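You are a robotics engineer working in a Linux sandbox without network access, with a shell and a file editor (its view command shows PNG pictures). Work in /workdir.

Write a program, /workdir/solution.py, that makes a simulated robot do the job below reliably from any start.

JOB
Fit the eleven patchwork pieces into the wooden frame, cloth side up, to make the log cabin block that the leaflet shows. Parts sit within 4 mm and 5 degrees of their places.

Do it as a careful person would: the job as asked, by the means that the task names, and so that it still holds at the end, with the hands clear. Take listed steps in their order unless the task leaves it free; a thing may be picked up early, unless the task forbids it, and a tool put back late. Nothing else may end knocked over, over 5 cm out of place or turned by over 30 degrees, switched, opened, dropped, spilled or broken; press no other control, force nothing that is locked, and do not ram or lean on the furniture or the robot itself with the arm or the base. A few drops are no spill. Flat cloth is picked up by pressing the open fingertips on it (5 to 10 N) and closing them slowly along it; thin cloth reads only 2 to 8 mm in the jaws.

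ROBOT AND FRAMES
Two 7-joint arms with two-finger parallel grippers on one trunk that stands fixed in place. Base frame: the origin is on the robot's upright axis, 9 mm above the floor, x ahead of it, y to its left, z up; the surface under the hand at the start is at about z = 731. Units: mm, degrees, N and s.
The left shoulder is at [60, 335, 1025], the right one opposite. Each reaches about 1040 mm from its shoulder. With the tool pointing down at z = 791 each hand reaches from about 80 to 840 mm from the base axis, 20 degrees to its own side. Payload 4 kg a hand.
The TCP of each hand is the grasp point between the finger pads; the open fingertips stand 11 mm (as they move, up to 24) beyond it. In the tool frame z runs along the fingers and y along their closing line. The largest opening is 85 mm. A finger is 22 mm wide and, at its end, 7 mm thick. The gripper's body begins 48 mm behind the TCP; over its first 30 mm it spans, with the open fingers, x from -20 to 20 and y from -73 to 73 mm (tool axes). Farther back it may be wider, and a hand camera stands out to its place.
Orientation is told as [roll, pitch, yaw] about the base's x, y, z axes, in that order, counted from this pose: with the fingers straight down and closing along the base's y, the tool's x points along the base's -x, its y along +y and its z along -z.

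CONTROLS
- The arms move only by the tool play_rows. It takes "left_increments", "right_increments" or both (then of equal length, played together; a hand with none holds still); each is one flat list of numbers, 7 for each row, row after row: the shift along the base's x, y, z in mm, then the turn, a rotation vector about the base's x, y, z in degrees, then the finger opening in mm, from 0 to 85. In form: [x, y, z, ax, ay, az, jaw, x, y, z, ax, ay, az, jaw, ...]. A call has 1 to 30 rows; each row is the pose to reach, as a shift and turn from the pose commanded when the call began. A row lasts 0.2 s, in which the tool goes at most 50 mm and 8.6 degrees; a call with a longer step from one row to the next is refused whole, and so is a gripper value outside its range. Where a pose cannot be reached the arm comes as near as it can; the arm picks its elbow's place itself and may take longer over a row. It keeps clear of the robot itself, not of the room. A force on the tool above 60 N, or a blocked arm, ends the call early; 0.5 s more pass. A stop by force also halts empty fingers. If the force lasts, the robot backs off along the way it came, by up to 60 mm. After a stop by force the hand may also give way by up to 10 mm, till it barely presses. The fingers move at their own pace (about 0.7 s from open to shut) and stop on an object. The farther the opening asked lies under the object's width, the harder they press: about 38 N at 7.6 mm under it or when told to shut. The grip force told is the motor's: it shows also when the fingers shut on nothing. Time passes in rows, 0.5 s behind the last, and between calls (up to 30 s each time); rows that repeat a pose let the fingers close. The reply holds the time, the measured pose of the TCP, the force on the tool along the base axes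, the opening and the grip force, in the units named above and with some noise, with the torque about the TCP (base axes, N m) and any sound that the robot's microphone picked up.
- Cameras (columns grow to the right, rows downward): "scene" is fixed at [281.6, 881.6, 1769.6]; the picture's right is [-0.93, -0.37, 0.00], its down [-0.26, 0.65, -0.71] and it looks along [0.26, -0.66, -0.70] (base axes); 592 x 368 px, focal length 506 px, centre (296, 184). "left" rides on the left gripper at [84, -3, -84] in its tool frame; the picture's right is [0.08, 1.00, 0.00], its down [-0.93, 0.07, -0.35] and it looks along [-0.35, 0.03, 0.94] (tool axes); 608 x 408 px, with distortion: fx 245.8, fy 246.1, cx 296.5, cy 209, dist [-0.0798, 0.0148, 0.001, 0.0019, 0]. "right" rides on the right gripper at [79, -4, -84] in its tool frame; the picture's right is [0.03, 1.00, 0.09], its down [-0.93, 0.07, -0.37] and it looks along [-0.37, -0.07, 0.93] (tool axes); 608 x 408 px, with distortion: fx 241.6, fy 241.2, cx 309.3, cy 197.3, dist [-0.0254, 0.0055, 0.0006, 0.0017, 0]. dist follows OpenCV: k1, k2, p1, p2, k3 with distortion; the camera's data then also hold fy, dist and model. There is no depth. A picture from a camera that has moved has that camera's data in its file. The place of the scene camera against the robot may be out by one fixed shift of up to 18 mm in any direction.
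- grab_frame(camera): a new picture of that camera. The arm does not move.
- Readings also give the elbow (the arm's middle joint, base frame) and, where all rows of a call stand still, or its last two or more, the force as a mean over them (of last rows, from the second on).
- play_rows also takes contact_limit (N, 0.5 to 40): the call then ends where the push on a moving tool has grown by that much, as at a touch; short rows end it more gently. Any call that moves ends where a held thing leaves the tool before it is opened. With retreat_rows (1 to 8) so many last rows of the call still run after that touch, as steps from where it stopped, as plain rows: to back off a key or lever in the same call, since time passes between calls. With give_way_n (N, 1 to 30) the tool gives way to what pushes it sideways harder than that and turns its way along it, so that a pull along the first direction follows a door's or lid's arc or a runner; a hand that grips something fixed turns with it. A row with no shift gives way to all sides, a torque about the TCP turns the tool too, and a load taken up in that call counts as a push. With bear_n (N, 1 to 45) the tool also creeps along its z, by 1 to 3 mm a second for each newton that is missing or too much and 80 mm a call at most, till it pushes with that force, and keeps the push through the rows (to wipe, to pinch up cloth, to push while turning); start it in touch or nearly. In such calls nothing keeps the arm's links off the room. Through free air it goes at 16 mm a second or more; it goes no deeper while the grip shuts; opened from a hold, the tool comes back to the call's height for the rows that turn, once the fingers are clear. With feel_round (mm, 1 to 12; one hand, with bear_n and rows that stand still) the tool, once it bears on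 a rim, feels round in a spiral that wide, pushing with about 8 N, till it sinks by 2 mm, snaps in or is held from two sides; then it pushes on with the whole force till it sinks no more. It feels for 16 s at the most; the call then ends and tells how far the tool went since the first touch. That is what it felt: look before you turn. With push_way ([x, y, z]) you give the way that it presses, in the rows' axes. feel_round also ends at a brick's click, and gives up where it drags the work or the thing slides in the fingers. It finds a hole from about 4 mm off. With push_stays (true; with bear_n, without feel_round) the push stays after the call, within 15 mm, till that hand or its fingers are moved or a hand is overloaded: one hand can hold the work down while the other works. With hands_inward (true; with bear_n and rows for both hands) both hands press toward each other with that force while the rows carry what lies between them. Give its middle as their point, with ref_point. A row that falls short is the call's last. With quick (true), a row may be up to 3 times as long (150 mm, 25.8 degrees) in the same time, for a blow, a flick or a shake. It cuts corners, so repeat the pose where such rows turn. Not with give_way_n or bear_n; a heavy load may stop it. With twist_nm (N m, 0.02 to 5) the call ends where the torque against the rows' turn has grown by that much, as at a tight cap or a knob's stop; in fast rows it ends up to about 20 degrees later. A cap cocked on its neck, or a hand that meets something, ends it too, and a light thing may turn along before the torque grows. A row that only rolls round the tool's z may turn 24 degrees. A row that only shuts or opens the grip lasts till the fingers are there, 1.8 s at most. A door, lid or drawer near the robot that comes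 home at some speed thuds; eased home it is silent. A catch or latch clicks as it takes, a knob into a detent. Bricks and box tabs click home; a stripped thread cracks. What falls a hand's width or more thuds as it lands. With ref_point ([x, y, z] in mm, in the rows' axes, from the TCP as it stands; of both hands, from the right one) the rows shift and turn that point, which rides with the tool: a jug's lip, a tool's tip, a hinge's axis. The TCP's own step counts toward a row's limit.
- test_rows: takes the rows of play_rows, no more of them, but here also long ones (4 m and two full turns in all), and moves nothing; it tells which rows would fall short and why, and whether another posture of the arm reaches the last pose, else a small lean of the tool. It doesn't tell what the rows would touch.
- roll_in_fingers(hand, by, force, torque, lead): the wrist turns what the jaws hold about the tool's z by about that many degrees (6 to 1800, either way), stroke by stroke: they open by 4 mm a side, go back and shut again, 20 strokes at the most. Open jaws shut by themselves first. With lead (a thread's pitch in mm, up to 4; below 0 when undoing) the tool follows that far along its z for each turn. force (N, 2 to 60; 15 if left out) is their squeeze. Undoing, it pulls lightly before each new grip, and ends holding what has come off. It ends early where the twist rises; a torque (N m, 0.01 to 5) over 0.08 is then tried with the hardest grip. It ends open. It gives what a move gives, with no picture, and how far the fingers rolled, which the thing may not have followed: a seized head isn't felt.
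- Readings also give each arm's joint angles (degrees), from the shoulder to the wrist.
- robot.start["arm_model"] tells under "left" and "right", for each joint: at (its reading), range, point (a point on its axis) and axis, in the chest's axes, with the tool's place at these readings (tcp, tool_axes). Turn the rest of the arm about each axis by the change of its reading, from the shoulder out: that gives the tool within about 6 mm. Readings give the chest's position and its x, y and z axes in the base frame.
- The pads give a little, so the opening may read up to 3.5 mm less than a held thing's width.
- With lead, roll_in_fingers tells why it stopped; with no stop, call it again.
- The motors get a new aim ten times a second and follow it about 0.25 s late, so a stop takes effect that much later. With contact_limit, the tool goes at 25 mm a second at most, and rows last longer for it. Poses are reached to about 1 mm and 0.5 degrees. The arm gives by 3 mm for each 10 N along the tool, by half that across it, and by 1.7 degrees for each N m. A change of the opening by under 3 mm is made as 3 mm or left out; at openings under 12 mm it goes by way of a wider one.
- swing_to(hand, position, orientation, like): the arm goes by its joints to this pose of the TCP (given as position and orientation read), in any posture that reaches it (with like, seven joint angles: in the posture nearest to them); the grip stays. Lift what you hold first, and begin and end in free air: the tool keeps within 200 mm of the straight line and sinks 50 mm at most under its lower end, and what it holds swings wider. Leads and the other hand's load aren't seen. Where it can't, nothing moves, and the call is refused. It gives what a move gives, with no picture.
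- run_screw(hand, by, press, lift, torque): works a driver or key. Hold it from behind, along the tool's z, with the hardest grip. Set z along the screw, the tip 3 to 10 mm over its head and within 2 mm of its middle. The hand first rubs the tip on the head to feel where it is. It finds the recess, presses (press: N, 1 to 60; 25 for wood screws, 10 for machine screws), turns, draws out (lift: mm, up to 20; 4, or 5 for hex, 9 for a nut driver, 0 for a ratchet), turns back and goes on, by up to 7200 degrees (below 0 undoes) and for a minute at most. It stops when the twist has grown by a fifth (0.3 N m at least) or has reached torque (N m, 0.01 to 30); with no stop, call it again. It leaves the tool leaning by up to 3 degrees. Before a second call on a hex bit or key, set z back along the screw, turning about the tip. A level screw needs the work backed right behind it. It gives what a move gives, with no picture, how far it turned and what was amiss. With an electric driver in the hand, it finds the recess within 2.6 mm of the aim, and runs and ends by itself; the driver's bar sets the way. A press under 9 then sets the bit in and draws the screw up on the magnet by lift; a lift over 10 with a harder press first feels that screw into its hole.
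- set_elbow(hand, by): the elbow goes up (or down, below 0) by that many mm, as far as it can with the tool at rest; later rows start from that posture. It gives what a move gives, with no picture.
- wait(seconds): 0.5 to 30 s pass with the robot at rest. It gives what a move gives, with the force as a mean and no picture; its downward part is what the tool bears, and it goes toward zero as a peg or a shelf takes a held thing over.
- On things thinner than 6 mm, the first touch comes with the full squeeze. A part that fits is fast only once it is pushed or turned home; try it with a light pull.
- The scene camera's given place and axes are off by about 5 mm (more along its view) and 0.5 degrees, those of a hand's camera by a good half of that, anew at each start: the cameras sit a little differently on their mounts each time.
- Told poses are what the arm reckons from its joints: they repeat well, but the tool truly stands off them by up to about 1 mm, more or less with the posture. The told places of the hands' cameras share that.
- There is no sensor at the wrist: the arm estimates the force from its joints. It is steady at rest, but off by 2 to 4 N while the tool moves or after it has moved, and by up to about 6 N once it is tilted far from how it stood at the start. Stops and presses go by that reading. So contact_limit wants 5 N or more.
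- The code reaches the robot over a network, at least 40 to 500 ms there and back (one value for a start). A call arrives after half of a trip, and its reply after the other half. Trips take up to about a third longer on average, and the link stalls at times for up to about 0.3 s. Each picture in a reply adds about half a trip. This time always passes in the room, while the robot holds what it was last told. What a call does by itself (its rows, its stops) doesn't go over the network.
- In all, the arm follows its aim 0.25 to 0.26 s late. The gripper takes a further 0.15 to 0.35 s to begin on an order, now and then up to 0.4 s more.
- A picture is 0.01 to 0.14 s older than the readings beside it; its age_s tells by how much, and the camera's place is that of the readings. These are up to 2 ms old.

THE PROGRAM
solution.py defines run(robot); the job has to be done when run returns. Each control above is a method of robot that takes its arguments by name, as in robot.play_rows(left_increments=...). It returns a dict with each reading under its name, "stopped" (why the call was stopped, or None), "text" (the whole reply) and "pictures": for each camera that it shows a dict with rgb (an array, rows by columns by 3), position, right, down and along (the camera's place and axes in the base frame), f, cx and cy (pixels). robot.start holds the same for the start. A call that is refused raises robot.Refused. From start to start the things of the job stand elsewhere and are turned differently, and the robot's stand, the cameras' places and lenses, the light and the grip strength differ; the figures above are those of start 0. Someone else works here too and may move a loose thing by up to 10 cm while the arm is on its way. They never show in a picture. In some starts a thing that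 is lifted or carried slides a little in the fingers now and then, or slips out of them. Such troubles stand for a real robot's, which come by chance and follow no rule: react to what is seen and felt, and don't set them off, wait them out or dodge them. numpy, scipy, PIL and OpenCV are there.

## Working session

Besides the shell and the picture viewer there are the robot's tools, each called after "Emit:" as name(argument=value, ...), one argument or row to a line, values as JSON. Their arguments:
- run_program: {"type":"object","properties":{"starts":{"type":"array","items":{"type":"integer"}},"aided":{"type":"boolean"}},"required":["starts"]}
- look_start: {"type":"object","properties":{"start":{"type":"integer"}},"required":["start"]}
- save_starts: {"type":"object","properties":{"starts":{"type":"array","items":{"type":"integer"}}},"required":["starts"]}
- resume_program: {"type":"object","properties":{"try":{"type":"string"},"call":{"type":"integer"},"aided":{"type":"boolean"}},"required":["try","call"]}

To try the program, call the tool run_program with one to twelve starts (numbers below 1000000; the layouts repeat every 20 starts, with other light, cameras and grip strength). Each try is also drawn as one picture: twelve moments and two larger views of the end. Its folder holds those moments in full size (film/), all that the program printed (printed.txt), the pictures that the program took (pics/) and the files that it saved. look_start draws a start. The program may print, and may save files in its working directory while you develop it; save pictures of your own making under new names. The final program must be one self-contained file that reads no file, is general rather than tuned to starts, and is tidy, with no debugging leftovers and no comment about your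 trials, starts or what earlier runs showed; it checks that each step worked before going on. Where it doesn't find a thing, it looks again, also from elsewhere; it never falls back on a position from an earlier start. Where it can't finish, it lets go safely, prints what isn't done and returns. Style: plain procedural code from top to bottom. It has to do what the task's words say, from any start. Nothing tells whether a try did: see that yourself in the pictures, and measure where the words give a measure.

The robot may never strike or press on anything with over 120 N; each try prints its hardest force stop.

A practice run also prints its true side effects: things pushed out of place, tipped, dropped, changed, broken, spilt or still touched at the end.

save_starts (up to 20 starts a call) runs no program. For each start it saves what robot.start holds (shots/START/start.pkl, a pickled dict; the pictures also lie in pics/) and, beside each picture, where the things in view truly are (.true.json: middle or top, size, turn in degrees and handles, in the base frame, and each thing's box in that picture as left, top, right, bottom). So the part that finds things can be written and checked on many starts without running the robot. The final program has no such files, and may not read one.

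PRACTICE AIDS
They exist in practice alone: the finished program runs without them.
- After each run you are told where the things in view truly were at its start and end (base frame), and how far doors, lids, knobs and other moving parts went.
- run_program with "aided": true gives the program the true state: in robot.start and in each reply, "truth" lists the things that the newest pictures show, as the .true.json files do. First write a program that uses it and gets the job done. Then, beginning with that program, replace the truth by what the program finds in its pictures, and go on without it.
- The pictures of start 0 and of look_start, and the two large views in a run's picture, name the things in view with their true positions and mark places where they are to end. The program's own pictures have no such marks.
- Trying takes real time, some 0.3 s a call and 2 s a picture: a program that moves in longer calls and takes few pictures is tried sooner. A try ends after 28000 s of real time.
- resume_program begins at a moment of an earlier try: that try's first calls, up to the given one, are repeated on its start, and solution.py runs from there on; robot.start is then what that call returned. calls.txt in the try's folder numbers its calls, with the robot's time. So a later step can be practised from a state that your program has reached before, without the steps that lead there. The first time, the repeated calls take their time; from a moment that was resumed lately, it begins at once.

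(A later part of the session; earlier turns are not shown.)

Emit:
run_program(
  starts=[0],
  aided=true,
)

```text
start 0: the program ran to its end; ended at 25 s after 21 calls; force stops 0; side effects: cabin frame is still touched; picture: runs/002_start0/film.png
truly, at the start (base frame, mm): red patchwork square middle [557.0, 61.0, 748.0], turned 172.0 degrees; cream patchwork square middle [521.0, -110.0, 748.0], turned -38.0 degrees; yellow patchwork strip middle [805.0, -247.0, 748.0], turned -133.0 degrees; green patchwork strip middle [873.0, 243.0, 748.0], turned -72.0 degrees; teal patchwork strip middle [736.0, -294.0, 748.0], turned 160.0 degrees; pink patchwork strip middle [702.0, 116.0, 748.0], turned 179.0 degrees; white patchwork strip middle [733.0, 179.0, 748.0], turned -179.0 degrees; blue patchwork strip middle [578.0, -220.0, 748.0], turned 147.0 degrees; purple patchwork strip middle [772.0, 309.0, 748.0], turned 112.0 degrees; orange patchwork strip middle [660.0, -333.0, 748.0], turned -23.0 degrees; beige patchwork strip middle [644.0, -407.0, 748.0], turned 151.0 degrees; wooden block frame middle [687.0, -59.0, 747.0], turned -97.0 degrees; red-edged project board middle [687.0, -59.0, 736.0], turned -97.0 degrees
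truly, at the end (base frame, mm): red patchwork square middle [557.0, 61.0, 748.0], turned 172.0 degrees; cream patchwork square middle [521.0, -110.0, 748.0], turned -38.0 degrees; yellow patchwork strip middle [805.0, -247.0, 748.0], turned -133.0 degrees; green patchwork strip middle [873.0, 243.0, 748.0], turned -72.0 degrees; teal patchwork strip middle [736.0, -294.0, 748.0], turned 160.0 degrees; pink patchwork strip middle [702.0, 116.0, 748.0], turned 179.0 degrees; white patchwork strip middle [733.0, 179.0, 748.0], turned -179.0 degrees; blue patchwork strip middle [578.0, -220.0, 748.0], turned 147.0 degrees; purple patchwork strip middle [772.0, 309.0, 748.0], turned 112.0 degrees; orange patchwork strip middle [660.0, -333.0, 748.0], turned -23.0 degrees; beige patchwork strip middle [644.0, -407.0, 748.0], turned 151.0 degrees; red-edged project board middle [687.0, -59.0, 736.0], turned -97.0 degrees; wooden block frame middle [693.0, -78.0, 747.0], turned -97.0 degrees; log cabin leaflet middle [976.0, -90.0, 864.0], turned -97.0 degrees
1, -0.04, -0.05]
left_opening: 85.1
left_grip_force: 0.0
left_joint angles: [3.5, 33.2, -36.6, 70.4, 19.2, 82.3, 142.0]
left_elbow: [286.9, 322.9, 1379.1]
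right_position: [399.8, -450.2, 1079.9]
right_orientation: [0.1, -0.1, -0.1]
right_wrist_force: [-1.0, 1.7, -0.1]
right_torque: [-0.36, -0.08, -0.02]
right_opening: 85.1
right_grip_force: 0.1
right_joint angles: [-75.8, 22.4, -79.2, 91.3, 22.0, 84.5, 175.3]
right_elbow: [88.1, -482.9, 1416.1]
right joints allow a turn about the tool's z of: [360.0, -40.0]
chest position: [0.1, -0.1, 1024.6]
chest axes: [[1.0, -0.0001, 0.0], [0.0001, 1.0, 0.0], [0.0, 0.0, 1.0]]
move left [717. -79. 947.] -> [717.4, -78.0, 947.8] [0.2, -34.9, -0.2] None 5.3 []
move left [817.  21. 877.] -> [817.0, 20.7, 876.4] [0.0, -34.7, -0.2] None 7.1 []
move left [817. -79. 877.] -> [817.1, -78.3, 876.9] [0.2, -34.9, -0.2] None 9.6 []
move left [ 817. -179.  877.] -> [815.7, -113.1, 876.5] [0.2, -35.3, -0.3] None 11.6 []
move left [ 857. -179.  977.] -> [816.9, -112.7, 881.7] [-0.3, -35.4, 0.0] None 13.0 []
move left [857. -79. 977.] -> [815.7, -13.2, 881.7] [-0.5, -35.5, -0.1] None 15.0 []
move left [857.  21. 977.] -> [816.4, 85.4, 882.0] [-0.4, -35.5, 0.0] None 17.3 []
taken
move left [687. -59. 897.] -> [647.0, 7.2, 801.8] [-0.2, -0.3, -0.1] None 20.3 []
move left [687. -59. 827.] -> [654.2, 4.5, 758.3] [0.0, -1.3, 0.1] None 21.8 []
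move left [687. -59. 827.] -> [654.5, -13.6, 769.4] [-4.4, -1.6, 0.1] stopped in row 1 (left hand): the held thing left the tool; the commanded pose is now the measured one 24.6 []
time: 24.6
left_position: [654.5, -13.6, 769.4]
left_orientation: [-4.4, -1.6, 0.1]
left_wrist_force: [-1.7, 1.2, 5.1]
left_mean force: [-0.04, -4.9, 35.07]
left_torque: [0.01, 0.05, 0.08]
left_opening: 0.0
left_grip_force: 21.1
left_joint angles: [17.9, 68.4, -32.1, 48.4, 29.5, 65.7, 137.9]
left_elbow: [432.9, 216.0, 1183.0]
right_position: [399.7, -450.1, 1080.0]
right_orientation: [0.0, -0.1, -0.1]
right_wrist_force: [-1.2, 0.9, -0.8]
right_mean force: [-0.47, 0.57, -0.52]
right_torque: [-0.2, -0.19, 0.03]
right_opening: 85.1
right_grip_force: 0.0
right_joint angles: [-75.7, 22.3, -79.1, 91.3, 22.0, 84.6, 175.2]
right_elbow: [88.0, -481.9, 1415.9]
left joints allow a turn about the tool's z of: [40.0, -350.0]
chest position: [-0.1, 0.1, 1024.8]
chest axes: [[1.0, 0.0001, 0.0002], [-0.0001, 1.0, 0.0], [-0.0002, 0.0, 1.0]]
stopped in row 1 (left hand): the held thing left the tool; the commanded pose is now the measured one
```

```bash
cd /workdir && ls runs/002_start0 runs/002_start0/*/; head -c 5000 runs/002_start0/printed.txt; cat runs/002_start0/calls.txt | cut -c1-300; python3 -c "
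import pickle,cv2,numpy as np
ims=[pickle.load(open(f'runs/002_start0/leaf{i}.pkl','rb'))['pictures']['left']['rgb'][::-1,::-1,::-1] for i in (0,1,2,3)]
cv2.imwrite('dev/v.png',cv2.resize(np.vstack([np.hstack(ims[:2]),np.hstack(ims[2:])]),None,fx=1.6,fy=1.6,interpolation=cv2.INTER_CUBIC))
r=pickle.load(open(f'runs/002_start0/leaf2.pkl','rb'));print(r.keys());print(r['truth'])
"
```

```text
runs/002_start0:
calls.txt
film
film.png
fr0.pkl
fr1.pkl
fr2.pkl
leaf0.pkl
leaf1.pkl
leaf2.pkl
leaf3.pkl
leaf4.pkl
leaf5.pkl
leaf6.pkl
pics
printed.txt
solution.py

runs/002_start0/film/:
00_0s.png
01_0s.png
02_5s.png
03_5s.png
04_12s.png
05_12s.png
06_17s.png
07_17s.png
08_25s.png
09_25s.png
10_25s.png
11_25s.png

runs/002_start0/pics/:
000_left.json
000_left.png
000_right.json
000_right.png
000_scene.json
000_scene.png
004_left.json
004_left.png
006_left.json
006_left.png
008_left.json
008_left.png
011_left.json
011_left.png
013_left.json
013_left.png
015_left.json
015_left.png
018_left.json
018_left.png
020_left.json
020_left.png
022_left.json
022_left.png
025_left.json
025_left.png
[{'name': 'red patchwork square', 'centre': [557.0, 61.0, 748.0], 'size': [32.0, 32.0, 16.0], 'yaw': 172.0, 'tilt': 0, 'foot_top_z': [740.0, 756.0]}, {'name': 'cream patchwork square', 'centre': [521.0, -110.0, 748.0], 'size': [32.0, 32.0, 16.0], 'yaw': -38.0, 'tilt': 0, 'foot_top_z': [740.0, 756.0]}, {'name': 'yellow patchwork strip', 'centre': [805.0, -247.0, 748.0], 'size': [64.0, 32.0, 16.0], 'yaw': -133.0, 'tilt': 0, 'foot_top_z': [740.0, 756.0]}, {'name': 'green patchwork strip', 'centre': [873.0, 243.0, 748.0], 'size': [64.0, 32.0, 16.0], 'yaw': -72.0, 'tilt': 0, 'foot_top_z': [740.0, 756.0]}, {'name': 'teal patchwork strip', 'centre': [736.0, -294.0, 748.0], 'size': [96.0, 32.0, 16.0], 'yaw': 160.0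, 'tilt': 0, 'foot_top_z': [740.0, 756.0]}, {'name': 'pink patchwork strip', 'centre': [702.0, 116.0, 748.0], 'size': [96.0, 32.0, 16.0], 'yaw': 179.0, 'tilt': 0, 'foot_top_z': [740.0, 756.0]}, {'name': 'white patchwork strip', 'centre': [733.0, 179.0, 748.0], 'size': [128.0, 32.0, 16.0], 'yaw': -179.0, 'tilt': 0, 'foot_top_z': [740.0, 756.0]}, {'name': 'blue patchwork strip', 'centre': [578.0, -220.0, 748.0], 'size': [128.0, 32.0, 16.0], 'yaw': 147.0, 'tilt': 0, 'foot_top_z': [740.0, 756.0]}, {'name': 'purple patchwork strip', 'centre': [772.0, 309.0, 748.0], 'size': [160.0, 32.0, 16.0], 'yaw': 112.0, 'tilt': 0, 'foot_top_z': [740.0, 756.0]}, {'name': 'orange patchwork strip', 'centre': [660.0, -333.0, 748.0], 'size': [160.0, 32.0, 16.0], 'yaw': -23.0, 'tilt': 0, 'foot_top_z': [740.0, 756.0]}, {'name': 'beige patchwork strip', 'centre': [644.0, -407.0, 748.0], 'size': [192.0, 32.0, 16.0], 'yaw': 151.0, 'tilt': 0, 'foot_top_z': [740.0, 756.0]}, {'name': 'wooden block frame', 'centre': [687.0, -59.0, 747.0], 'size': [234.0, 234.0, 14.0], 'yaw': -97.0, 'tilt': 0, 'foot_top_z': [740.0, 754.0]}, {'name': 'red-edged project board', 'centre': [687.0, -59.0, 736.0], 'size': [756.0, 326.0, 9.0], 'yaw': -97.0, 'tilt': 0, 'foot_top_z': [731.0, 740.0]}]
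move right [ 400 -450 1080] -> [399.8, -450.2, 1079.9] [0.1, -0.1, -0.1] None 2.2 []
time: 2.2
left_position: [528.8, 125.7, 1029.8]
left_orientation: [0.0, 0.0, -0.1]
left_wrist_force: [-0.1, 0.0, 0.3]
left_torque: [0.01, -0.04, -0.05]
left_opening: 85.1
left_grip_force: 0.0
left_joint angles: [3.5, 33.2, -36.6, 70.4, 19.2, 82.3, 142.0]
left_elbow: [286.9, 322.9, 1379.1]
right_position: [399.8, -450.2, 1079.9]
right_orientation: [0.1, -0.1, -0.1]
right_wrist_force: [-1.0, 1.7, -0.1]
right_torque: [-0.36, -0.08, -0.02]
right_opening: 85.1
right_grip_force: 0.1
right_joint angles: [-75.8, 22.4, -79.2, 91.3, 22.0, 84.5, 175.3]
right_elbow: [88.1, -482.9, 1416.1]
right joints allow a turn about the tool's z of: [360.0, -40.0]
chest position: [0.1, -0.1, 1024.6]
chest axes: [[1.0, -0.0001, 0.0], [0.0001, 1.0, 0.0], [0.0, 0.0, 1.0]]
move left [717. -79. 947.] -> [717.4, -78.0, 947.8] [0.2, -34.9, -0.2] None 5.3 []
move left [817.  21. 877.] -> [817.0, 20.7, 876.4] [0.0, -34.7, -0.2] None 7.1 []
move left [817. -79. 877.] -> [817.1, -78.3, 876.9] [0.2, -34.9, -0.2] None 9.6 []
move left [ 817. -179.  877.] -> [815.7, -113.1, 876.5] [0.2, -35.3, -0.3] None 11.6 []
move left [ 857. -179.  977.] -> [816.9, -112.7, 881.7] [-0.3, -35.4, 0.0] None 13.0 []
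move left [857. -79. 977.] -> [815.7, -13.2, 881.7] [-0.5, -35.5, -0.1] None 15.0 []
move left [857.  21. 977.] -> [816.4, 85.4, 882.0] [-0.4, -35.5, 0.0] None 17.3 []
taken
move left [687. -59. 897.] -> [647.0, 7.2, 801.8] [-0.2, -0.3, -0.1] None 20.3 []
move left [687. -59. 827.] -> [654.2, 4.5, 758.3] [0.0, -1.3, 0.1] None 21.8 []
move left [687. -59. 827.] -> [654.5, -13.6, 769.4] [-4.4, -1.6, 0.1] stopped in row 1 (left hand): the held thing left the tool; the commanded pose is now the measured one 24.6 []
time: 24.6
left_position: [654.5, -13.6, 769.4]
left_orientation: [-4.4, -1.6, 0.1]
left_wrist_force: [-1.7, 1.2, 5.1]
left_mean force: [-0.04, -4.9, 35.07]
left_torque: [0.01, 0.05, 0.08]
left_opening: 0.0
left_grip_force: 21.1
left_joint angles: [17.9, 68.4, -32.1, 48.4, 29.5, 65.7, 137.9]
left_elbow: [432.9, 216.0, 1183.0]
right_position: [399.7, -450.1, 1080.0]
right_orientation: [0.0, -0.1, -0.1]
right_wrist_force: [-1.2, 0.9, -0.8]
right_mean force: [-0.47, 0.57, -0.52]
right_torque: [-0.2, -0.19, 0.03]
right_opening: 85.1
right_grip_force: 0.0
right_joint angles: [-75.7, 22.3, -79.1, 91.3, 22.0, 84.6, 175.2]
right_elbow: [88.0, -481.9, 1415.9]
left joints allow a turn about the tool's z of: [40.0, -350.0]
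chest position: [-0.1, 0.1, 1024.8]
chest axes: [[1.0, 0.0001, 0.0002], [-0.0001, 1.0, 0.0], [-0.0002, 0.0, 1.0]]
stopped in row 1 (left hand): the held thing left the tool; the commanded pose is now the measured one
1 2.2 s play_rows
2 5.3 s play_rows
3 5.5 s grab_frame
4 7.1 s play_rows
5 7.3 s grab_frame
6 9.6 s play_rows
7 9.8 s grab_frame
8 11.6 s play_rows
9 11.8 s grab_frame
10 13.0 s play_rows
11 13.2 s grab_frame
12 15.0 s play_rows
13 15.2 s grab_frame
14 17.3 s play_rows
15 17.6 s grab_frame
16 20.3 s play_rows
17 20.5 s grab_frame
18 21.8 s play_rows
19 22.0 s grab_frame
20 24.6 s play_rows
21 24.8 s grab_frame
dict_keys(['stopped', 'text', 'taken', 'truth', 'pictures'])
[{'name': 'red patchwork square', 'centre': [557.0, 61.0, 748.0], 'size': [32.0, 32.0, 16.0], 'yaw': 172.0, 'tilt': 0, 'foot_top_z': [740.0, 756.0]}, {'name': 'cream patchwork square', 'centre': [521.0, -110.0, 748.0], 'size': [32.0, 32.0, 16.0], 'yaw': -38.0, 'tilt': 0, 'foot_top_z': [740.0, 756.0]}, {'name': 'yellow patchwork strip', 'centre': [805.0, -247.0, 748.0], 'size': [64.0, 32.0, 16.0], 'yaw': -133.0, 'tilt': 0, 'foot_top_z': [740.0, 756.0]}, {'name': 'green patchwork strip', 'centre': [873.0, 243.0, 748.0], 'size': [64.0, 32.0, 16.0], 'yaw': -72.0, 'tilt': 0, 'foot_top_z': [740.0, 756.0]}, {'name': 'teal patchwork strip', 'centre': [736.0, -294.0, 748.0], 'size': [96.0, 32.0, 16.0], 'yaw': 160.0, 'tilt': 0, 'foot_top_z': [740.0, 756.0]}, {'name': 'pink patchwork strip', 'centre': [702.0, 116.0, 748.0], 'size': [96.0, 32.0, 16.0], 'yaw': 179.0, 'tilt': 0, 'foot_top_z': [740.0, 756.0]}, {'name': 'white patchwork strip', 'centre': [733.0, 179.0, 748.0], 'size': [128.0, 32.0, 16.0], 'yaw': -179.0, 'tilt': 0, 'foot_top_z': [740.0, 756.0]}, {'name': 'blue patchwork strip', 'centre': [578.0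, -220.0, 748.0], 'size': [128.0, 32.0, 16.0], 'yaw': 147.0, 'tilt': 0, 'foot_top_z': [740.0, 756.0]}, {'name': 'purple patchwork strip', 'centre': [772.0, 309.0, 748.0], 'size': [160.0, 32.0, 16.0], 'yaw': 112.0, 'tilt': 0, 'foot_top_z': [740.0, 756.0]}, {'name': 'orange patchwork strip', 'centre': [660.0, -333.0, 748.0], 'size': [160.0, 32.0, 16.0], 'yaw': -23.0, 'tilt': 0, 'foot_top_z': [740.0, 756.0]}, {'name': 'beige patchwork strip', 'centre': [644.0, -407.0, 748.0], 'size': [192.0, 32.0, 16.0], 'yaw': 151.0, 'tilt': 0, 'foot_top_z': [740.0, 756.0]}, {'name': 'log cabin leaflet', 'centre': [976.0, -90.0, 864.0], 'size': [420.0, 193.0, 265.0], 'yaw': -97.0, 'tilt': 0, 'foot_top_z': [731.0, 997.0]}, {'name': 'wooden block frame', 'centre': [687.0, -59.0, 747.0], 'size': [234.0, 234.0, 14.0], 'yaw': -97.0, 'tilt': 0, 'foot_top_z': [740.0, 754.0]}, {'name': 'red-edged project board', 'centre': [687.0, -59.0, 736.0], 'size': [756.0, 326.0, 9.0], 'yaw': -97.0, 'tilt': 0, 'foot_top_z': [731.0, 740.0]}]
```

View /workdir/dev/v.png

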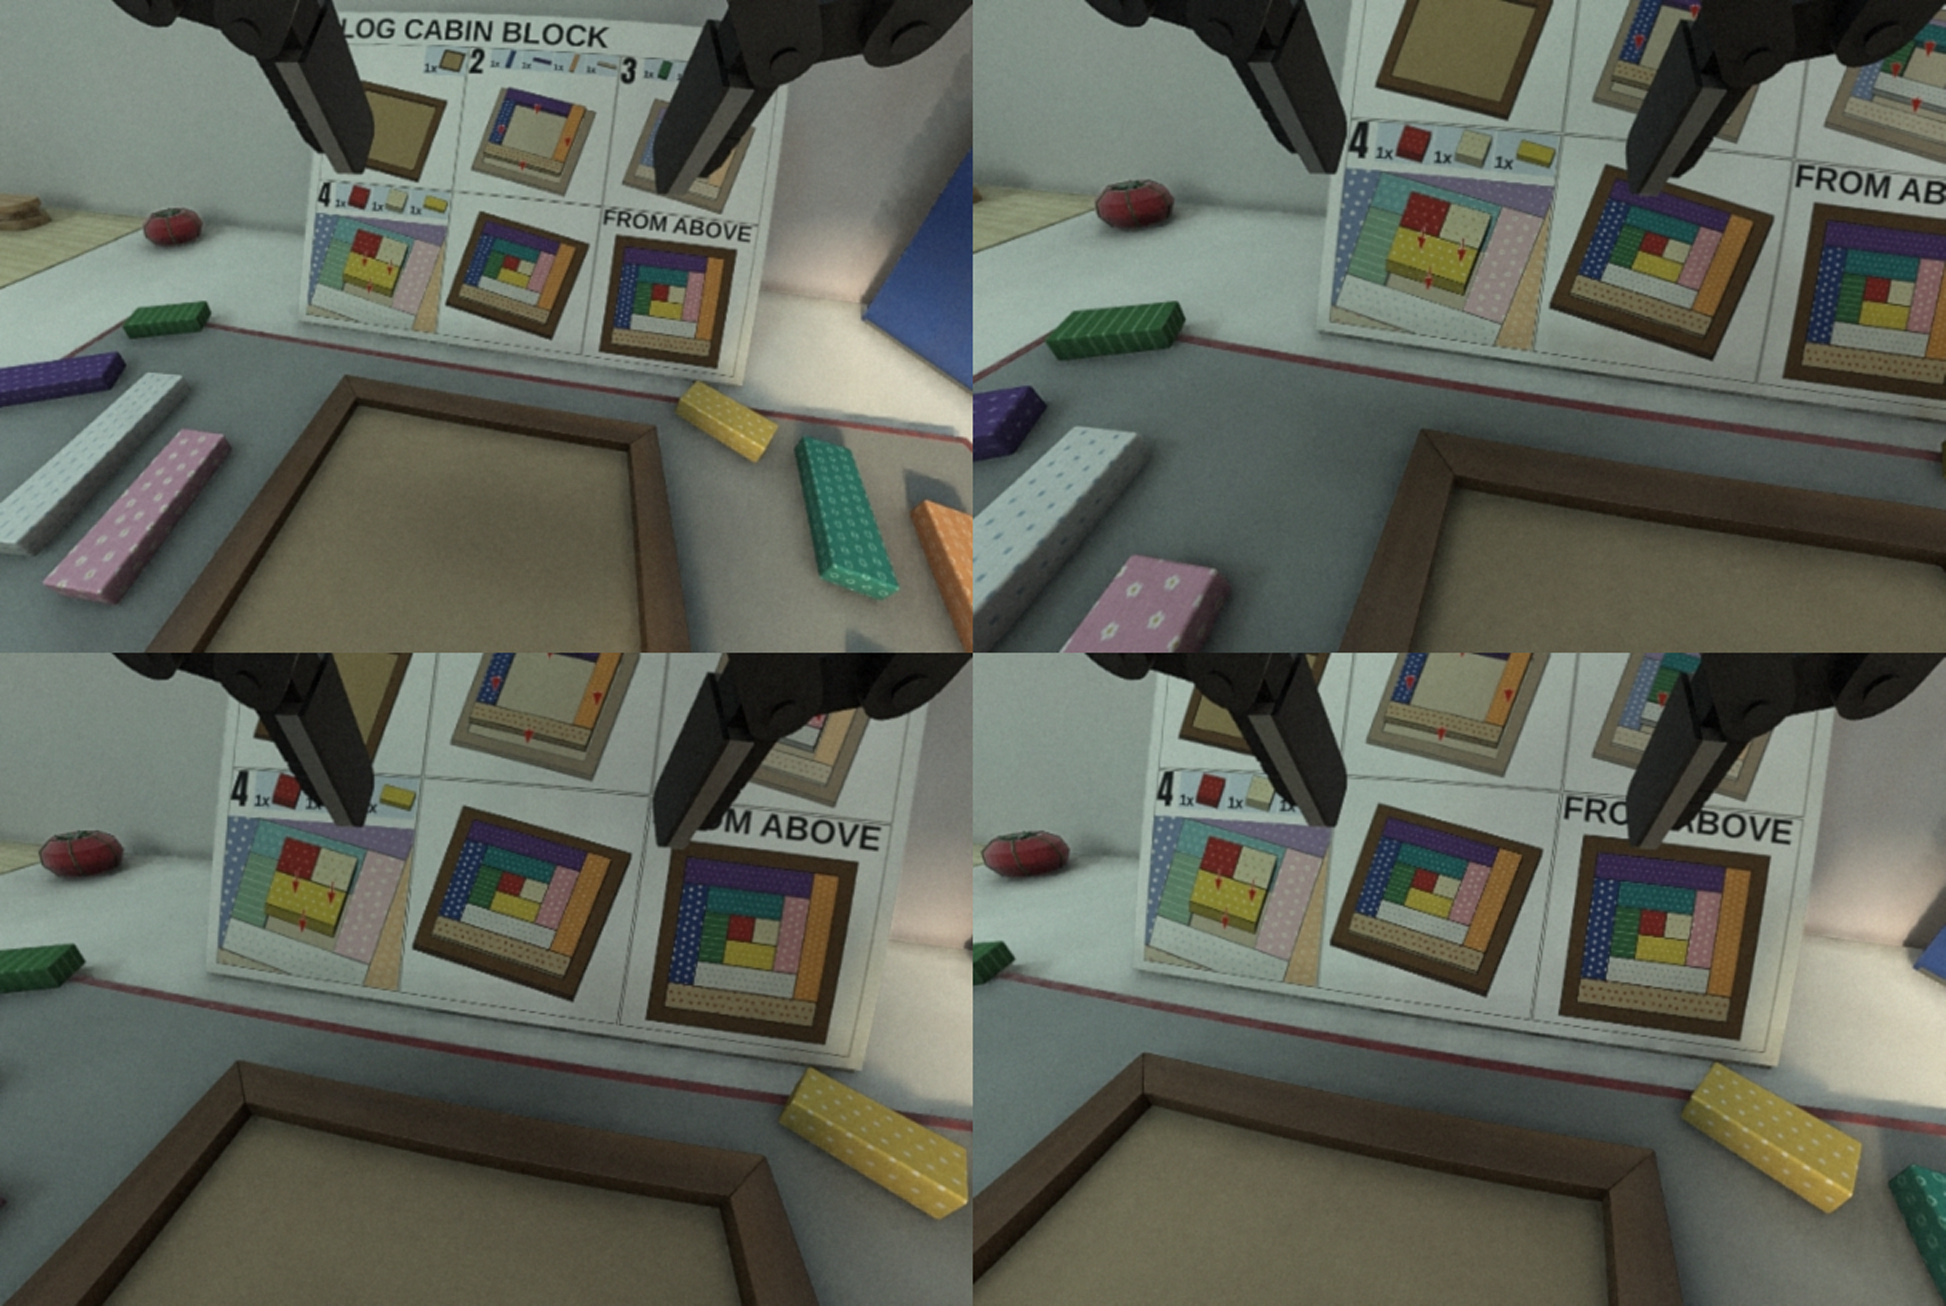

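View /workdir/runs/002_start0/film.png

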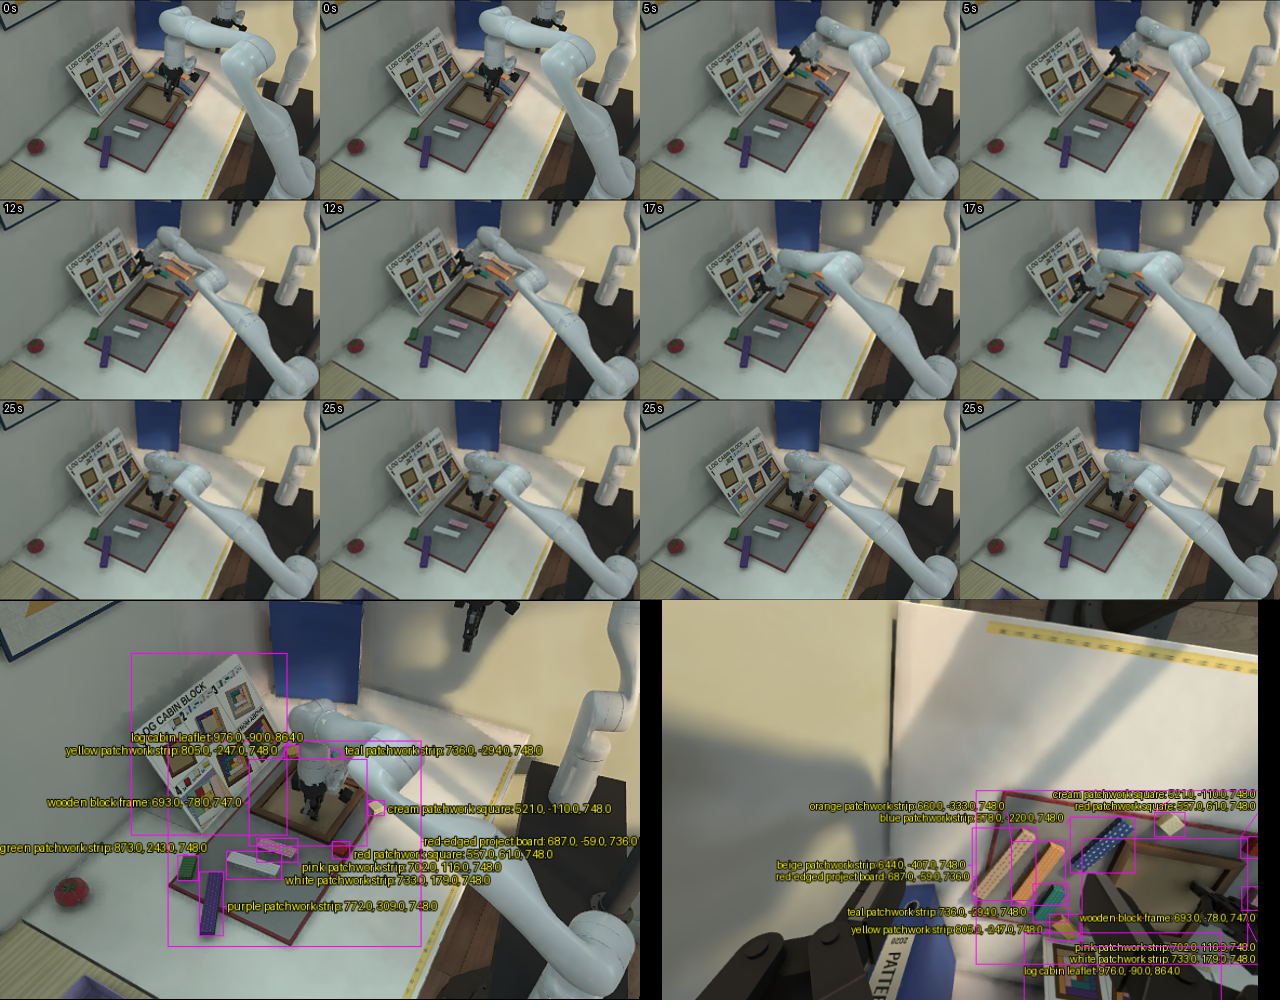

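```bash
cd /workdir && cat > dev/base.py <<'E'
import numpy as np, cv2, pickle
from scipy.spatial.transform import Rotation as Rot
R0=np.diag([-1.,1.,-1.])
S={}
def rot(rpy): return Rot.from_euler('xyz',rpy,degrees=True).as_matrix()@R0
def init(robot):
    S['robot']=robot; S['last']=robot.start; S['n']=0
    for h in('left','right'):
        S[h]=[np.array(robot.start[h+'_position']),rot(robot.start[h+'_orientation']),85.]
def move(h,p=None,R=None,jaw=None,step=40,hold=0,**kw):
    p0,Ra,j=S[h]
    p=p0 if p is None else p
    R=Ra if R is None else R; jaw=j if jaw is None else jaw
    d=np.array(p,float)-p0; w=Rot.from_matrix(R@Ra.T).as_rotvec(degrees=True)
    n=max(1,int(np.ceil(max(np.linalg.norm(d)/step,np.linalg.norm(w)/8))))
    rows=[]
    for i in list(range(1,n+1))+[n]*hold: rows+=[*(d*i/n),*(w*i/n),jaw]
    r=S['robot'].play_rows(**{h+'_increments':[float(x) for x in rows]},**kw)
    S[h]=[np.array(p,float),R,jaw]; S['last']=r
    extra=r['text'].split('chest axes')[1].split('\n')[1:]
    if r['stopped'] or 'commanded pose' in r['text']:
        S[h]=[np.array(r[h+'_position']),rot(r[h+'_orientation']),jaw]
    print('move',h,np.round(p,1),'->',r[h+'_position'],r[h+'_orientation'],'F',r[h+'_wrist_force'],'o',r[h+'_opening'],r[h+'_grip_force'],r['time'],extra)
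    return r
def snap(c,name):
    r=S['robot'].grab_frame(camera=c)
    r['last']=S['last']
    pickle.dump(r,open(name+'.pkl','wb'))
    return r
E
cat dev/base.py > solution.py; cat >> solution.py <<'E'
def run(robot):
    init(robot)
    T={t['name'].split()[0]:t for t in robot.start['truth']}
    f=np.array(T['wooden']['centre'])
    r=move('left',[400,450,1050])
    h='right'
    t=robot.test_rows(right_increments=[100,0,-200,0,0,0,85, 500,0,-200,0,0,0,85, 100,0,-200,0,0,90,85,100,0,-200,0,0,-170,85,100,0,-200,0,0,-270,85])
    print({k:v for k,v in t.items() if k!='truth'})
    t=robot.test_rows(right_increments=[100,0,-200,0,0,0,85,100,0,-200,0,0,-170,85,100,0,-200,0,0,-270,85])
    print({k:v for k,v in t.items() if k!='truth'})
    for i,(d,o) in enumerate([([0,0,100],[0,0,0]),([0,0,150],[0,0,-90]),([-60,0,130],[0,0,-180]),([-40,0,80],[0,0,-90]),([-40,0,50],[0,0,0]),([50,0,60],[0,-20,0])]):
        move(h,f+d,rot(o),hold=2); snap(h,f'fr{i}')
    move(h,f+[-30,0,50],rot([0,0,0]))
    for k in range(3): move(h)
    for d in ([.5,0,0],[.5,0,0],[.5,0,0],[-.5,0,0],[-.5,0,0],[0,.5,0],[0,.5,0],[0,-.5,0],[0,-.5,0],[0,0,.5],[0,0,-.5],[0,0,-.5]):
        move(h,S[h][0]+d)
    for jaw in (85,60,45,32,15,0):
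        move(h,f+[-30,0,35],jaw=jaw,hold=4); snap(h,f'jaw{jaw}')
        move(h,f+[-30,0,0],step=2,contact_limit=6)
        move(h,hold=2)
    move(h,f+[-30,0,60])
    move(h,f+[-20,-165,60])
    move(h,f+[-20,-165,30])
    move(h,f+[-20,-165,0],step=2,contact_limit=6)
    move(h,hold=2)
    move(h,f+[-20,-165,80])
    b=T['blue']; c=np.array(b['centre']); R=rot([0,0,b['yaw']-180])
    move(h,c+[0,0,60],R,jaw=50,hold=2); snap(h,'blue0')
    move(h,c+[0,0,8+22-7],R,step=10,hold=2); snap(h,'blue1')
    move(h,jaw=22,hold=2); snap(h,'blue2')
    move(h,c+[0,0,70],step=15); snap(h,'blue3')
    move(h,f+[0,0,70],rot([0,0,-7]));snap(h,'blue4');snap('scene','sc')
    move(h,f+[0,0,37],step=5,contact_limit=6);snap(h,'blue5')
    move(h,jaw=42,hold=2);r=snap(h,'blue6')
    move(h,f+[0,0,90]);r=snap(h,'blue7')
    move(h,[480,-100,900],rot([0,0,0]),jaw=40)
    move('left',[450,130,900],rot([0,-60,-90+60]));snap('left','g0')
    move('left',[280,0,900],rot([0,-60,-30]));snap('left','g1')
    move(h,[480,-100,900],rot([0,0,-120]),jaw=40);snap('left','g2')
E
```

```text
(no output)
```

Emit:
run_program(
  starts=[0],
  aided=true,
)

```text
start 0: the program ran to its end; ended at 114 s after 85 calls; force stops 0; side effects: none; picture: runs/003_start0/film.png
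truly, at the start (base frame, mm): red patchwork square middle [557.0, 61.0, 748.0], turned 172.0 degrees; cream patchwork square middle [521.0, -110.0, 748.0], turned -38.0 degrees; yellow patchwork strip middle [805.0, -247.0, 748.0], turned -133.0 degrees; green patchwork strip middle [873.0, 243.0, 748.0], turned -72.0 degrees; teal patchwork strip middle [736.0, -294.0, 748.0], turned 160.0 degrees; pink patchwork strip middle [702.0, 116.0, 748.0], turned 179.0 degrees; white patchwork strip middle [733.0, 179.0, 748.0], turned -179.0 degrees; blue patchwork strip middle [578.0, -220.0, 748.0], turned 147.0 degrees; purple patchwork strip middle [772.0, 309.0, 748.0], turned 112.0 degrees; orange patchwork strip middle [660.0, -333.0, 748.0], turned -23.0 degrees; beige patchwork strip middle [644.0, -407.0, 748.0], turned 151.0 degrees; wooden block frame middle [687.0, -59.0, 747.0], turned -97.0 degrees; red-edged project board middle [687.0, -59.0, 736.0], turned -97.0 degrees
truly, at the end (base frame, mm): red patchwork square middle [557.0, 61.0, 748.0], turned 172.0 degrees; cream patchwork square middle [521.0, -110.0, 748.0], turned -38.0 degrees; yellow patchwork strip middle [805.0, -247.0, 748.0], turned -133.0 degrees; green patchwork strip middle [873.0, 243.0, 748.0], turned -72.0 degrees; teal patchwork strip middle [736.0, -294.0, 748.0], turned 160.0 degrees; pink patchwork strip middle [702.0, 116.0, 748.0], turned 179.0 degrees; white patchwork strip middle [733.0, 179.0, 748.0], turned -179.0 degrees; blue patchwork strip middle [687.0, -61.0, 753.0], turned 175.0 degrees; purple patchwork strip middle [772.0, 309.0, 748.0], turned 112.0 degrees; orange patchwork strip middle [660.0, -333.0, 748.0], turned -23.0 degrees; beige patchwork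 strip middle [644.0, -407.0, 748.0], turned 151.0 degrees; wooden block frame middle [687.0, -59.0, 747.0], turned -97.0 degrees; red-edged project board middle [687.0, -59.0, 736.0], turned -97.0 degrees
 [-1.1, 0.2, -0.1] o 0.0 28.6 75.1 ["stopped in row 10 (right hand): the force on the tool changed by as much as was asked; the commanded pose now lies on the row's line, as far along as the tool got"]
move right [657.1 -59.  769.4] -> [657.1, -59.0, 769.4] [-0.1, 0.0, 0.1] F [-1.1, 0.2, -0.1] o 0.0 27.7 76.4 []
move right [657. -59. 807.] -> [656.7, -59.4, 806.9] [-0.1, 0.0, 0.1] F [0.4, 1.2, -0.5] o 0.0 28.0 77.3 []
move right [ 667. -224.  807.] -> [666.8, -224.1, 807.3] [0.1, 0.0, 0.2] F [-0.8, -1.4, -0.1] o 0.0 27.8 79.0 []
move right [ 667. -224.  777.] -> [666.6, -224.2, 777.3] [-0.1, 0.0, 0.1] F [1.3, -1.4, -0.1] o 0.0 27.5 80.0 []
move right [ 667. -224.  747.] -> [667.5, -223.5, 764.2] [-0.1, 0.0, 0.1] F [-0.9, -0.9, -1.0] o 0.0 28.3 82.8 ["stopped in row 10 (right hand): the force on the tool changed by as much as was asked; the commanded pose now lies on the row's line, as far along as the tool got"]
move right [ 667.5 -223.5  764.2] -> [667.0, -224.0, 764.2] [-0.1, 0.0, 0.1] F [-0.3, -0.3, -2.3] o 0.0 28.0 84.1 []
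move right [ 667. -224.  827.] -> [666.0, -223.7, 827.5] [0.0, 0.0, 0.1] F [-0.9, 0.1, -2.3] o 0.0 28.1 85.2 []
move right [ 578. -220.  808.] -> [577.1, -220.5, 807.7] [0.1, 0.0, -33.0] F [-0.6, 0.4, 0.9] o 50.0 0.1 87.2 []
move right [ 578. -220.  771.] -> [577.1, -220.3, 770.5] [0.1, 0.1, -33.0] F [-2.6, 0.5, 1.0] o 50.0 0.0 89.5 []
move right [ 578. -220.  771.] -> [577.2, -220.3, 771.0] [0.1, 0.0, -33.0] F [-3.2, 0.3, 2.8] o 31.7 32.4 91.7 []
move right [ 578. -220.  818.] -> [577.8, -220.7, 818.6] [0.1, 0.0, -33.0] F [0.3, -1.9, -0.7] o 31.7 32.0 93.5 []
move right [687. -59. 817.] -> [686.1, -59.4, 816.5] [-0.2, -0.1, -7.1] F [-0.3, 0.1, 0.2] o 31.7 32.1 95.7 []
move right [687. -59. 784.] -> [686.5, -60.4, 784.3] [-0.2, 0.0, -7.2] F [1.3, -1.5, -0.9] o 31.7 32.4 98.5 []
move right [687. -59. 784.] -> [686.5, -59.9, 783.5] [-0.1, 0.0, -7.2] F [1.3, -1.5, -0.5] o 41.6 0.0 100.5 []
move right [687. -59. 837.] -> [686.5, -59.3, 837.2] [-0.1, 0.0, -7.2] F [-1.7, -1.1, 0.4] o 41.6 0.0 102.2 []
move right [ 480 -100  900] -> [479.0, -100.4, 900.1] [-0.2, -0.1, -0.3] F [-0.7, -0.6, -0.8] o 41.6 0.1 104.5 []
move left [450 130 900] -> [437.7, 219.4, 943.2] [-4.8, -42.9, -18.9] F [-1.3, 0.2, 0.2] o 85.1 0.2 108.1 []
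move left [280   0 900] -> [434.3, 216.4, 944.3] [-4.7, -42.8, -18.9] F [-0.4, -0.7, 0.1] o 85.1 0.0 109.2 []
move right [ 480 -100  900] -> [479.0, -100.1, 900.2] [0.0, 0.1, -120.1] F [-0.8, 1.8, -0.8] o 41.6 0.0 113.2 []
```

```bash
cd /workdir && cat runs/003_start0/printed.txt
```

```text
move left [ 400  450 1050] -> [399.5, 450.0, 1050.3] [-0.1, -0.2, -0.2] F [-0.4, 0.6, 0.4] o 85.1 0.0 2.7 []
{'stopped': None, 'text': 'right hand would fall short: row 2, 3, 4 (row 2: joint 4 at its end (1 is at the shoulder); short by 155.0 mm and 0.0 degrees; another posture of the arm reaches the last pose)', 'right hand would fall short': 'row 2, 3, 4 (row 2: joint 4 at its end (1 is at the shoulder); short by 155.0 mm and 0.0 degrees; another posture of the arm reaches the last pose)', 'pictures': {}}
{'stopped': None, 'text': 'every row is in reach', 'every row is in reach': '', 'pictures': {}}
move right [687. -59. 847.] -> [687.2, -59.1, 846.4] [0.0, -0.1, -0.1] F [0.6, 0.1, -1.5] o 85.1 0.0 6.1 []
move right [687. -59. 897.] -> [687.2, -59.0, 897.1] [0.0, 0.0, -90.1] F [-1.6, -0.2, -0.7] o 85.1 0.1 10.0 []
move right [627. -59. 877.] -> [627.0, -59.4, 877.1] [-0.2, 0.0, 179.9] F [0.3, 1.3, 0.8] o 85.1 0.1 13.8 []
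move right [647. -59. 827.] -> [647.0, -58.9, 826.6] [-0.2, 0.0, -90.1] F [-1.0, 1.1, 1.9] o 85.1 0.1 17.7 []
move right [647. -59. 797.] -> [646.7, -59.0, 796.7] [0.0, 0.0, 0.0] F [0.9, 0.4, -0.8] o 85.1 0.2 21.5 []
move right [737. -59. 807.] -> [737.3, -58.9, 807.4] [-0.2, -20.0, 0.0] F [-0.7, -1.5, 0.4] o 85.1 0.1 23.5 []
move right [657. -59. 797.] -> [657.1, -59.2, 797.6] [-0.2, -0.1, 0.1] F [-0.3, -0.7, -0.9] o 85.1 0.1 25.1 []
move right [657. -59. 797.] -> [656.9, -58.8, 797.1] [-0.2, 0.0, 0.1] F [-0.1, -0.7, -1.1] o 85.1 0.1 25.9 []
move right [657. -59. 797.] -> [656.9, -58.8, 797.2] [-0.2, 0.0, 0.1] F [-0.1, -0.6, -1.0] o 85.1 0.0 26.8 []
move right [657. -59. 797.] -> [656.9, -58.8, 797.2] [-0.2, 0.0, 0.1] F [-0.2, -0.7, -1.0] o 85.1 0.0 27.7 []
move right [657.5 -59.  797. ] -> [657.9, -58.5, 797.0] [-0.2, 0.0, 0.1] F [-0.5, -0.9, -1.4] o 85.1 0.1 28.6 []
move right [658. -59. 797.] -> [657.7, -58.5, 797.0] [-0.2, 0.0, 0.1] F [-0.4, -1.1, -1.4] o 85.1 0.1 29.5 []
move right [658.5 -59.  797. ] -> [659.6, -59.2, 797.4] [-0.2, 0.0, 0.1] F [0.4, -1.2, -1.1] o 85.1 0.1 30.4 []
move right [658. -59. 797.] -> [658.0, -59.5, 797.0] [-0.2, 0.0, 0.1] F [0.2, -0.3, -0.9] o 85.1 0.1 31.3 []
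move right [657.5 -59.  797. ] -> [658.0, -59.4, 796.9] [-0.2, 0.0, 0.1] F [0.3, -0.4, -1.2] o 85.1 0.0 32.2 []
move right [657.5 -58.5 797. ] -> [657.6, -58.2, 796.8] [-0.2, 0.0, 0.1] F [0.4, -0.6, -1.3] o 85.1 0.0 33.1 []
move right [657.5 -58.  797. ] -> [657.6, -58.3, 796.8] [-0.2, 0.0, 0.1] F [0.4, -0.7, -1.3] o 85.1 0.1 34.0 []
move right [657.5 -58.5 797. ] -> [657.6, -58.3, 796.8] [-0.2, 0.0, 0.1] F [0.3, -0.7, -1.3] o 85.1 0.0 34.9 []
move right [657.5 -59.  797. ] -> [657.6, -58.3, 796.8] [-0.2, 0.0, 0.1] F [0.4, -0.8, -1.3] o 85.1 0.1 35.8 []
move right [657.5 -59.  797.5] -> [657.6, -58.3, 796.8] [-0.2, 0.0, 0.1] F [0.4, -0.6, -1.4] o 85.1 0.1 36.7 []
move right [657.5 -59.  797. ] -> [657.6, -58.3, 796.8] [-0.2, 0.0, 0.1] F [0.5, -0.7, -1.3] o 85.1 0.1 37.6 []
move right [657.5 -59.  796.5] -> [657.6, -58.3, 796.8] [-0.2, 0.0, 0.1] F [0.3, -0.8, -1.4] o 85.1 0.1 38.5 []
move right [657. -59. 782.] -> [657.4, -59.1, 782.1] [-0.2, 0.0, 0.1] F [-1.3, -0.1, -0.6] o 85.1 0.1 40.2 []
move right [657. -59. 747.] -> [657.1, -59.0, 756.5] [-0.1, 0.0, 0.1] F [1.0, 1.5, 0.6] o 85.1 0.3 44.6 ["stopped in row 17 (right hand): the force on the tool changed by as much as was asked; the commanded pose now lies on the row's line, as far along as the tool got"]
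move right [657.1 -59.  756.5] -> [657.1, -58.9, 756.5] [-0.1, 0.0, 0.1] F [1.1, 1.6, 0.4] o 85.1 0.2 45.9 []
move right [657. -59. 782.] -> [657.2, -58.9, 781.6] [-0.1, 0.0, 0.1] F [1.1, 0.0, -0.5] o 60.5 0.1 47.6 []
move right [657. -59. 747.] -> [656.7, -59.2, 764.3] [-0.1, 0.0, 0.1] F [0.2, -0.5, 1.2] o 60.5 0.3 51.0 ["stopped in row 12 (right hand): the force on the tool changed by as much as was asked; the commanded pose now lies on the row's line, as far along as the tool got"]
move right [656.7 -59.2 764.3] -> [656.7, -59.1, 764.4] [-0.1, 0.0, 0.1] F [0.5, -0.4, 0.7] o 60.5 0.1 52.4 []
move right [657. -59. 782.] -> [656.9, -58.9, 782.0] [-0.1, 0.0, 0.1] F [1.3, 0.5, -0.7] o 45.2 0.0 54.1 []
move right [657. -59. 747.] -> [657.3, -58.8, 767.2] [-0.1, 0.0, 0.1] F [1.8, 1.4, 0.9] o 45.2 0.0 57.2 ["stopped in row 11 (right hand): the force on the tool changed by as much as was asked; the commanded pose now lies on the row's line, as far along as the tool got"]
move right [657.3 -58.8 767.2] -> [657.4, -58.7, 767.2] [-0.1, 0.0, 0.1] F [1.8, 1.4, 0.8] o 45.2 0.1 58.5 []
move right [657. -59. 782.] -> [656.7, -59.1, 781.3] [-0.1, 0.0, 0.1] F [0.2, 0.9, -0.3] o 32.4 0.1 60.2 []
move right [657. -59. 747.] -> [657.3, -58.5, 768.9] [-0.1, 0.0, 0.1] F [0.1, 0.2, 2.5] o 32.4 0.1 63.2 ["stopped in row 10 (right hand): the force on the tool changed by as much as was asked; the commanded pose now lies on the row's line, as far along as the tool got"]
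move right [657.3 -58.5 768.9] -> [657.4, -58.5, 768.9] [-0.1, 0.0, 0.1] F [0.5, 0.3, 1.2] o 32.4 0.1 64.5 []
move right [657. -59. 782.] -> [656.8, -59.6, 781.6] [-0.1, 0.0, 0.1] F [-0.5, -0.4, 0.0] o 15.1 0.1 66.2 []
move right [657. -59. 747.] -> [656.5, -59.5, 769.8] [-0.1, 0.0, 0.1] F [-0.2, 0.2, 0.3] o 15.1 0.0 69.1 ["stopped in row 9 (right hand): the force on the tool changed by as much as was asked; the commanded pose now lies on the row's line, as far along as the tool got"]
move right [656.5 -59.5 769.8] -> [656.6, -59.5, 769.8] [-0.1, 0.0, 0.1] F [-0.3, 0.1, 0.2] o 15.1 0.1 70.4 []
move right [657. -59. 782.] -> [657.0, -59.3, 781.6] [-0.1, 0.0, 0.1] F [-1.0, 0.6, 0.5] o 0.0 27.7 72.1 []
move right [657. -59. 747.] -> [657.1, -59.0, 769.4] [-0.1, 0.0, 0.1] F [-1.1, 0.2, -0.1] o 0.0 28.6 75.1 ["stopped in row 10 (right hand): the force on the tool changed by as much as was asked; the commanded pose now lies on the row's line, as far along as the tool got"]
move right [657.1 -59.  769.4] -> [657.1, -59.0, 769.4] [-0.1, 0.0, 0.1] F [-1.1, 0.2, -0.1] o 0.0 27.7 76.4 []
move right [657. -59. 807.] -> [656.7, -59.4, 806.9] [-0.1, 0.0, 0.1] F [0.4, 1.2, -0.5] o 0.0 28.0 77.3 []
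move right [ 667. -224.  807.] -> [666.8, -224.1, 807.3] [0.1, 0.0, 0.2] F [-0.8, -1.4, -0.1] o 0.0 27.8 79.0 []
move right [ 667. -224.  777.] -> [666.6, -224.2, 777.3] [-0.1, 0.0, 0.1] F [1.3, -1.4, -0.1] o 0.0 27.5 80.0 []
move right [ 667. -224.  747.] -> [667.5, -223.5, 764.2] [-0.1, 0.0, 0.1] F [-0.9, -0.9, -1.0] o 0.0 28.3 82.8 ["stopped in row 10 (right hand): the force on the tool changed by as much as was asked; the commanded pose now lies on the row's line, as far along as the tool got"]
move right [ 667.5 -223.5  764.2] -> [667.0, -224.0, 764.2] [-0.1, 0.0, 0.1] F [-0.3, -0.3, -2.3] o 0.0 28.0 84.1 []
move right [ 667. -224.  827.] -> [666.0, -223.7, 827.5] [0.0, 0.0, 0.1] F [-0.9, 0.1, -2.3] o 0.0 28.1 85.2 []
move right [ 578. -220.  808.] -> [577.1, -220.5, 807.7] [0.1, 0.0, -33.0] F [-0.6, 0.4, 0.9] o 50.0 0.1 87.2 []
move right [ 578. -220.  771.] -> [577.1, -220.3, 770.5] [0.1, 0.1, -33.0] F [-2.6, 0.5, 1.0] o 50.0 0.0 89.5 []
move right [ 578. -220.  771.] -> [577.2, -220.3, 771.0] [0.1, 0.0, -33.0] F [-3.2, 0.3, 2.8] o 31.7 32.4 91.7 []
move right [ 578. -220.  818.] -> [577.8, -220.7, 818.6] [0.1, 0.0, -33.0] F [0.3, -1.9, -0.7] o 31.7 32.0 93.5 []
move right [687. -59. 817.] -> [686.1, -59.4, 816.5] [-0.2, -0.1, -7.1] F [-0.3, 0.1, 0.2] o 31.7 32.1 95.7 []
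move right [687. -59. 784.] -> [686.5, -60.4, 784.3] [-0.2, 0.0, -7.2] F [1.3, -1.5, -0.9] o 31.7 32.4 98.5 []
move right [687. -59. 784.] -> [686.5, -59.9, 783.5] [-0.1, 0.0, -7.2] F [1.3, -1.5, -0.5] o 41.6 0.0 100.5 []
move right [687. -59. 837.] -> [686.5, -59.3, 837.2] [-0.1, 0.0, -7.2] F [-1.7, -1.1, 0.4] o 41.6 0.0 102.2 []
move right [ 480 -100  900] -> [479.0, -100.4, 900.1] [-0.2, -0.1, -0.3] F [-0.7, -0.6, -0.8] o 41.6 0.1 104.5 []
move left [450 130 900] -> [437.7, 219.4, 943.2] [-4.8, -42.9, -18.9] F [-1.3, 0.2, 0.2] o 85.1 0.2 108.1 []
move left [280   0 900] -> [434.3, 216.4, 944.3] [-4.7, -42.8, -18.9] F [-0.4, -0.7, 0.1] o 85.1 0.0 109.2 []
move right [ 480 -100  900] -> [479.0, -100.1, 900.2] [0.0, 0.1, -120.1] F [-0.8, 1.8, -0.8] o 41.6 0.0 113.2 []
```

```bash
cd /workdir && cat > dev/mont.py <<'E'
import pickle,cv2,numpy as np,sys
def mont(ims,cols,scale=1.0,out='dev/v.png'):
    ims=[cv2.resize(i,(ims[0].shape[1],ims[0].shape[0])) for i in ims]
    while len(ims)%cols: ims.append(ims[0]*0)
    m=np.vstack([np.hstack(ims[i:i+cols]) for i in range(0,len(ims),cols)])
    cv2.imwrite(out,cv2.resize(m,None,fx=scale,fy=scale,interpolation=cv2.INTER_CUBIC if scale>1 else cv2.INTER_AREA)[:,:,::-1])
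if __name__=='__main__':
    d=sys.argv[1]
    mont([list(pickle.load(open(f'{d}/{n}.pkl','rb'))['pictures'].values())[0]['rgb'] for n in sys.argv[4:]],int(sys.argv[2]),float(sys.argv[3]))
E
python3 dev/mont.py runs/003_start0 3 1 fr0 fr1 fr2 jaw0 blue0 blue2 blue4 blue5 blue6 sc g0 g2
```

```text
(no output)
```

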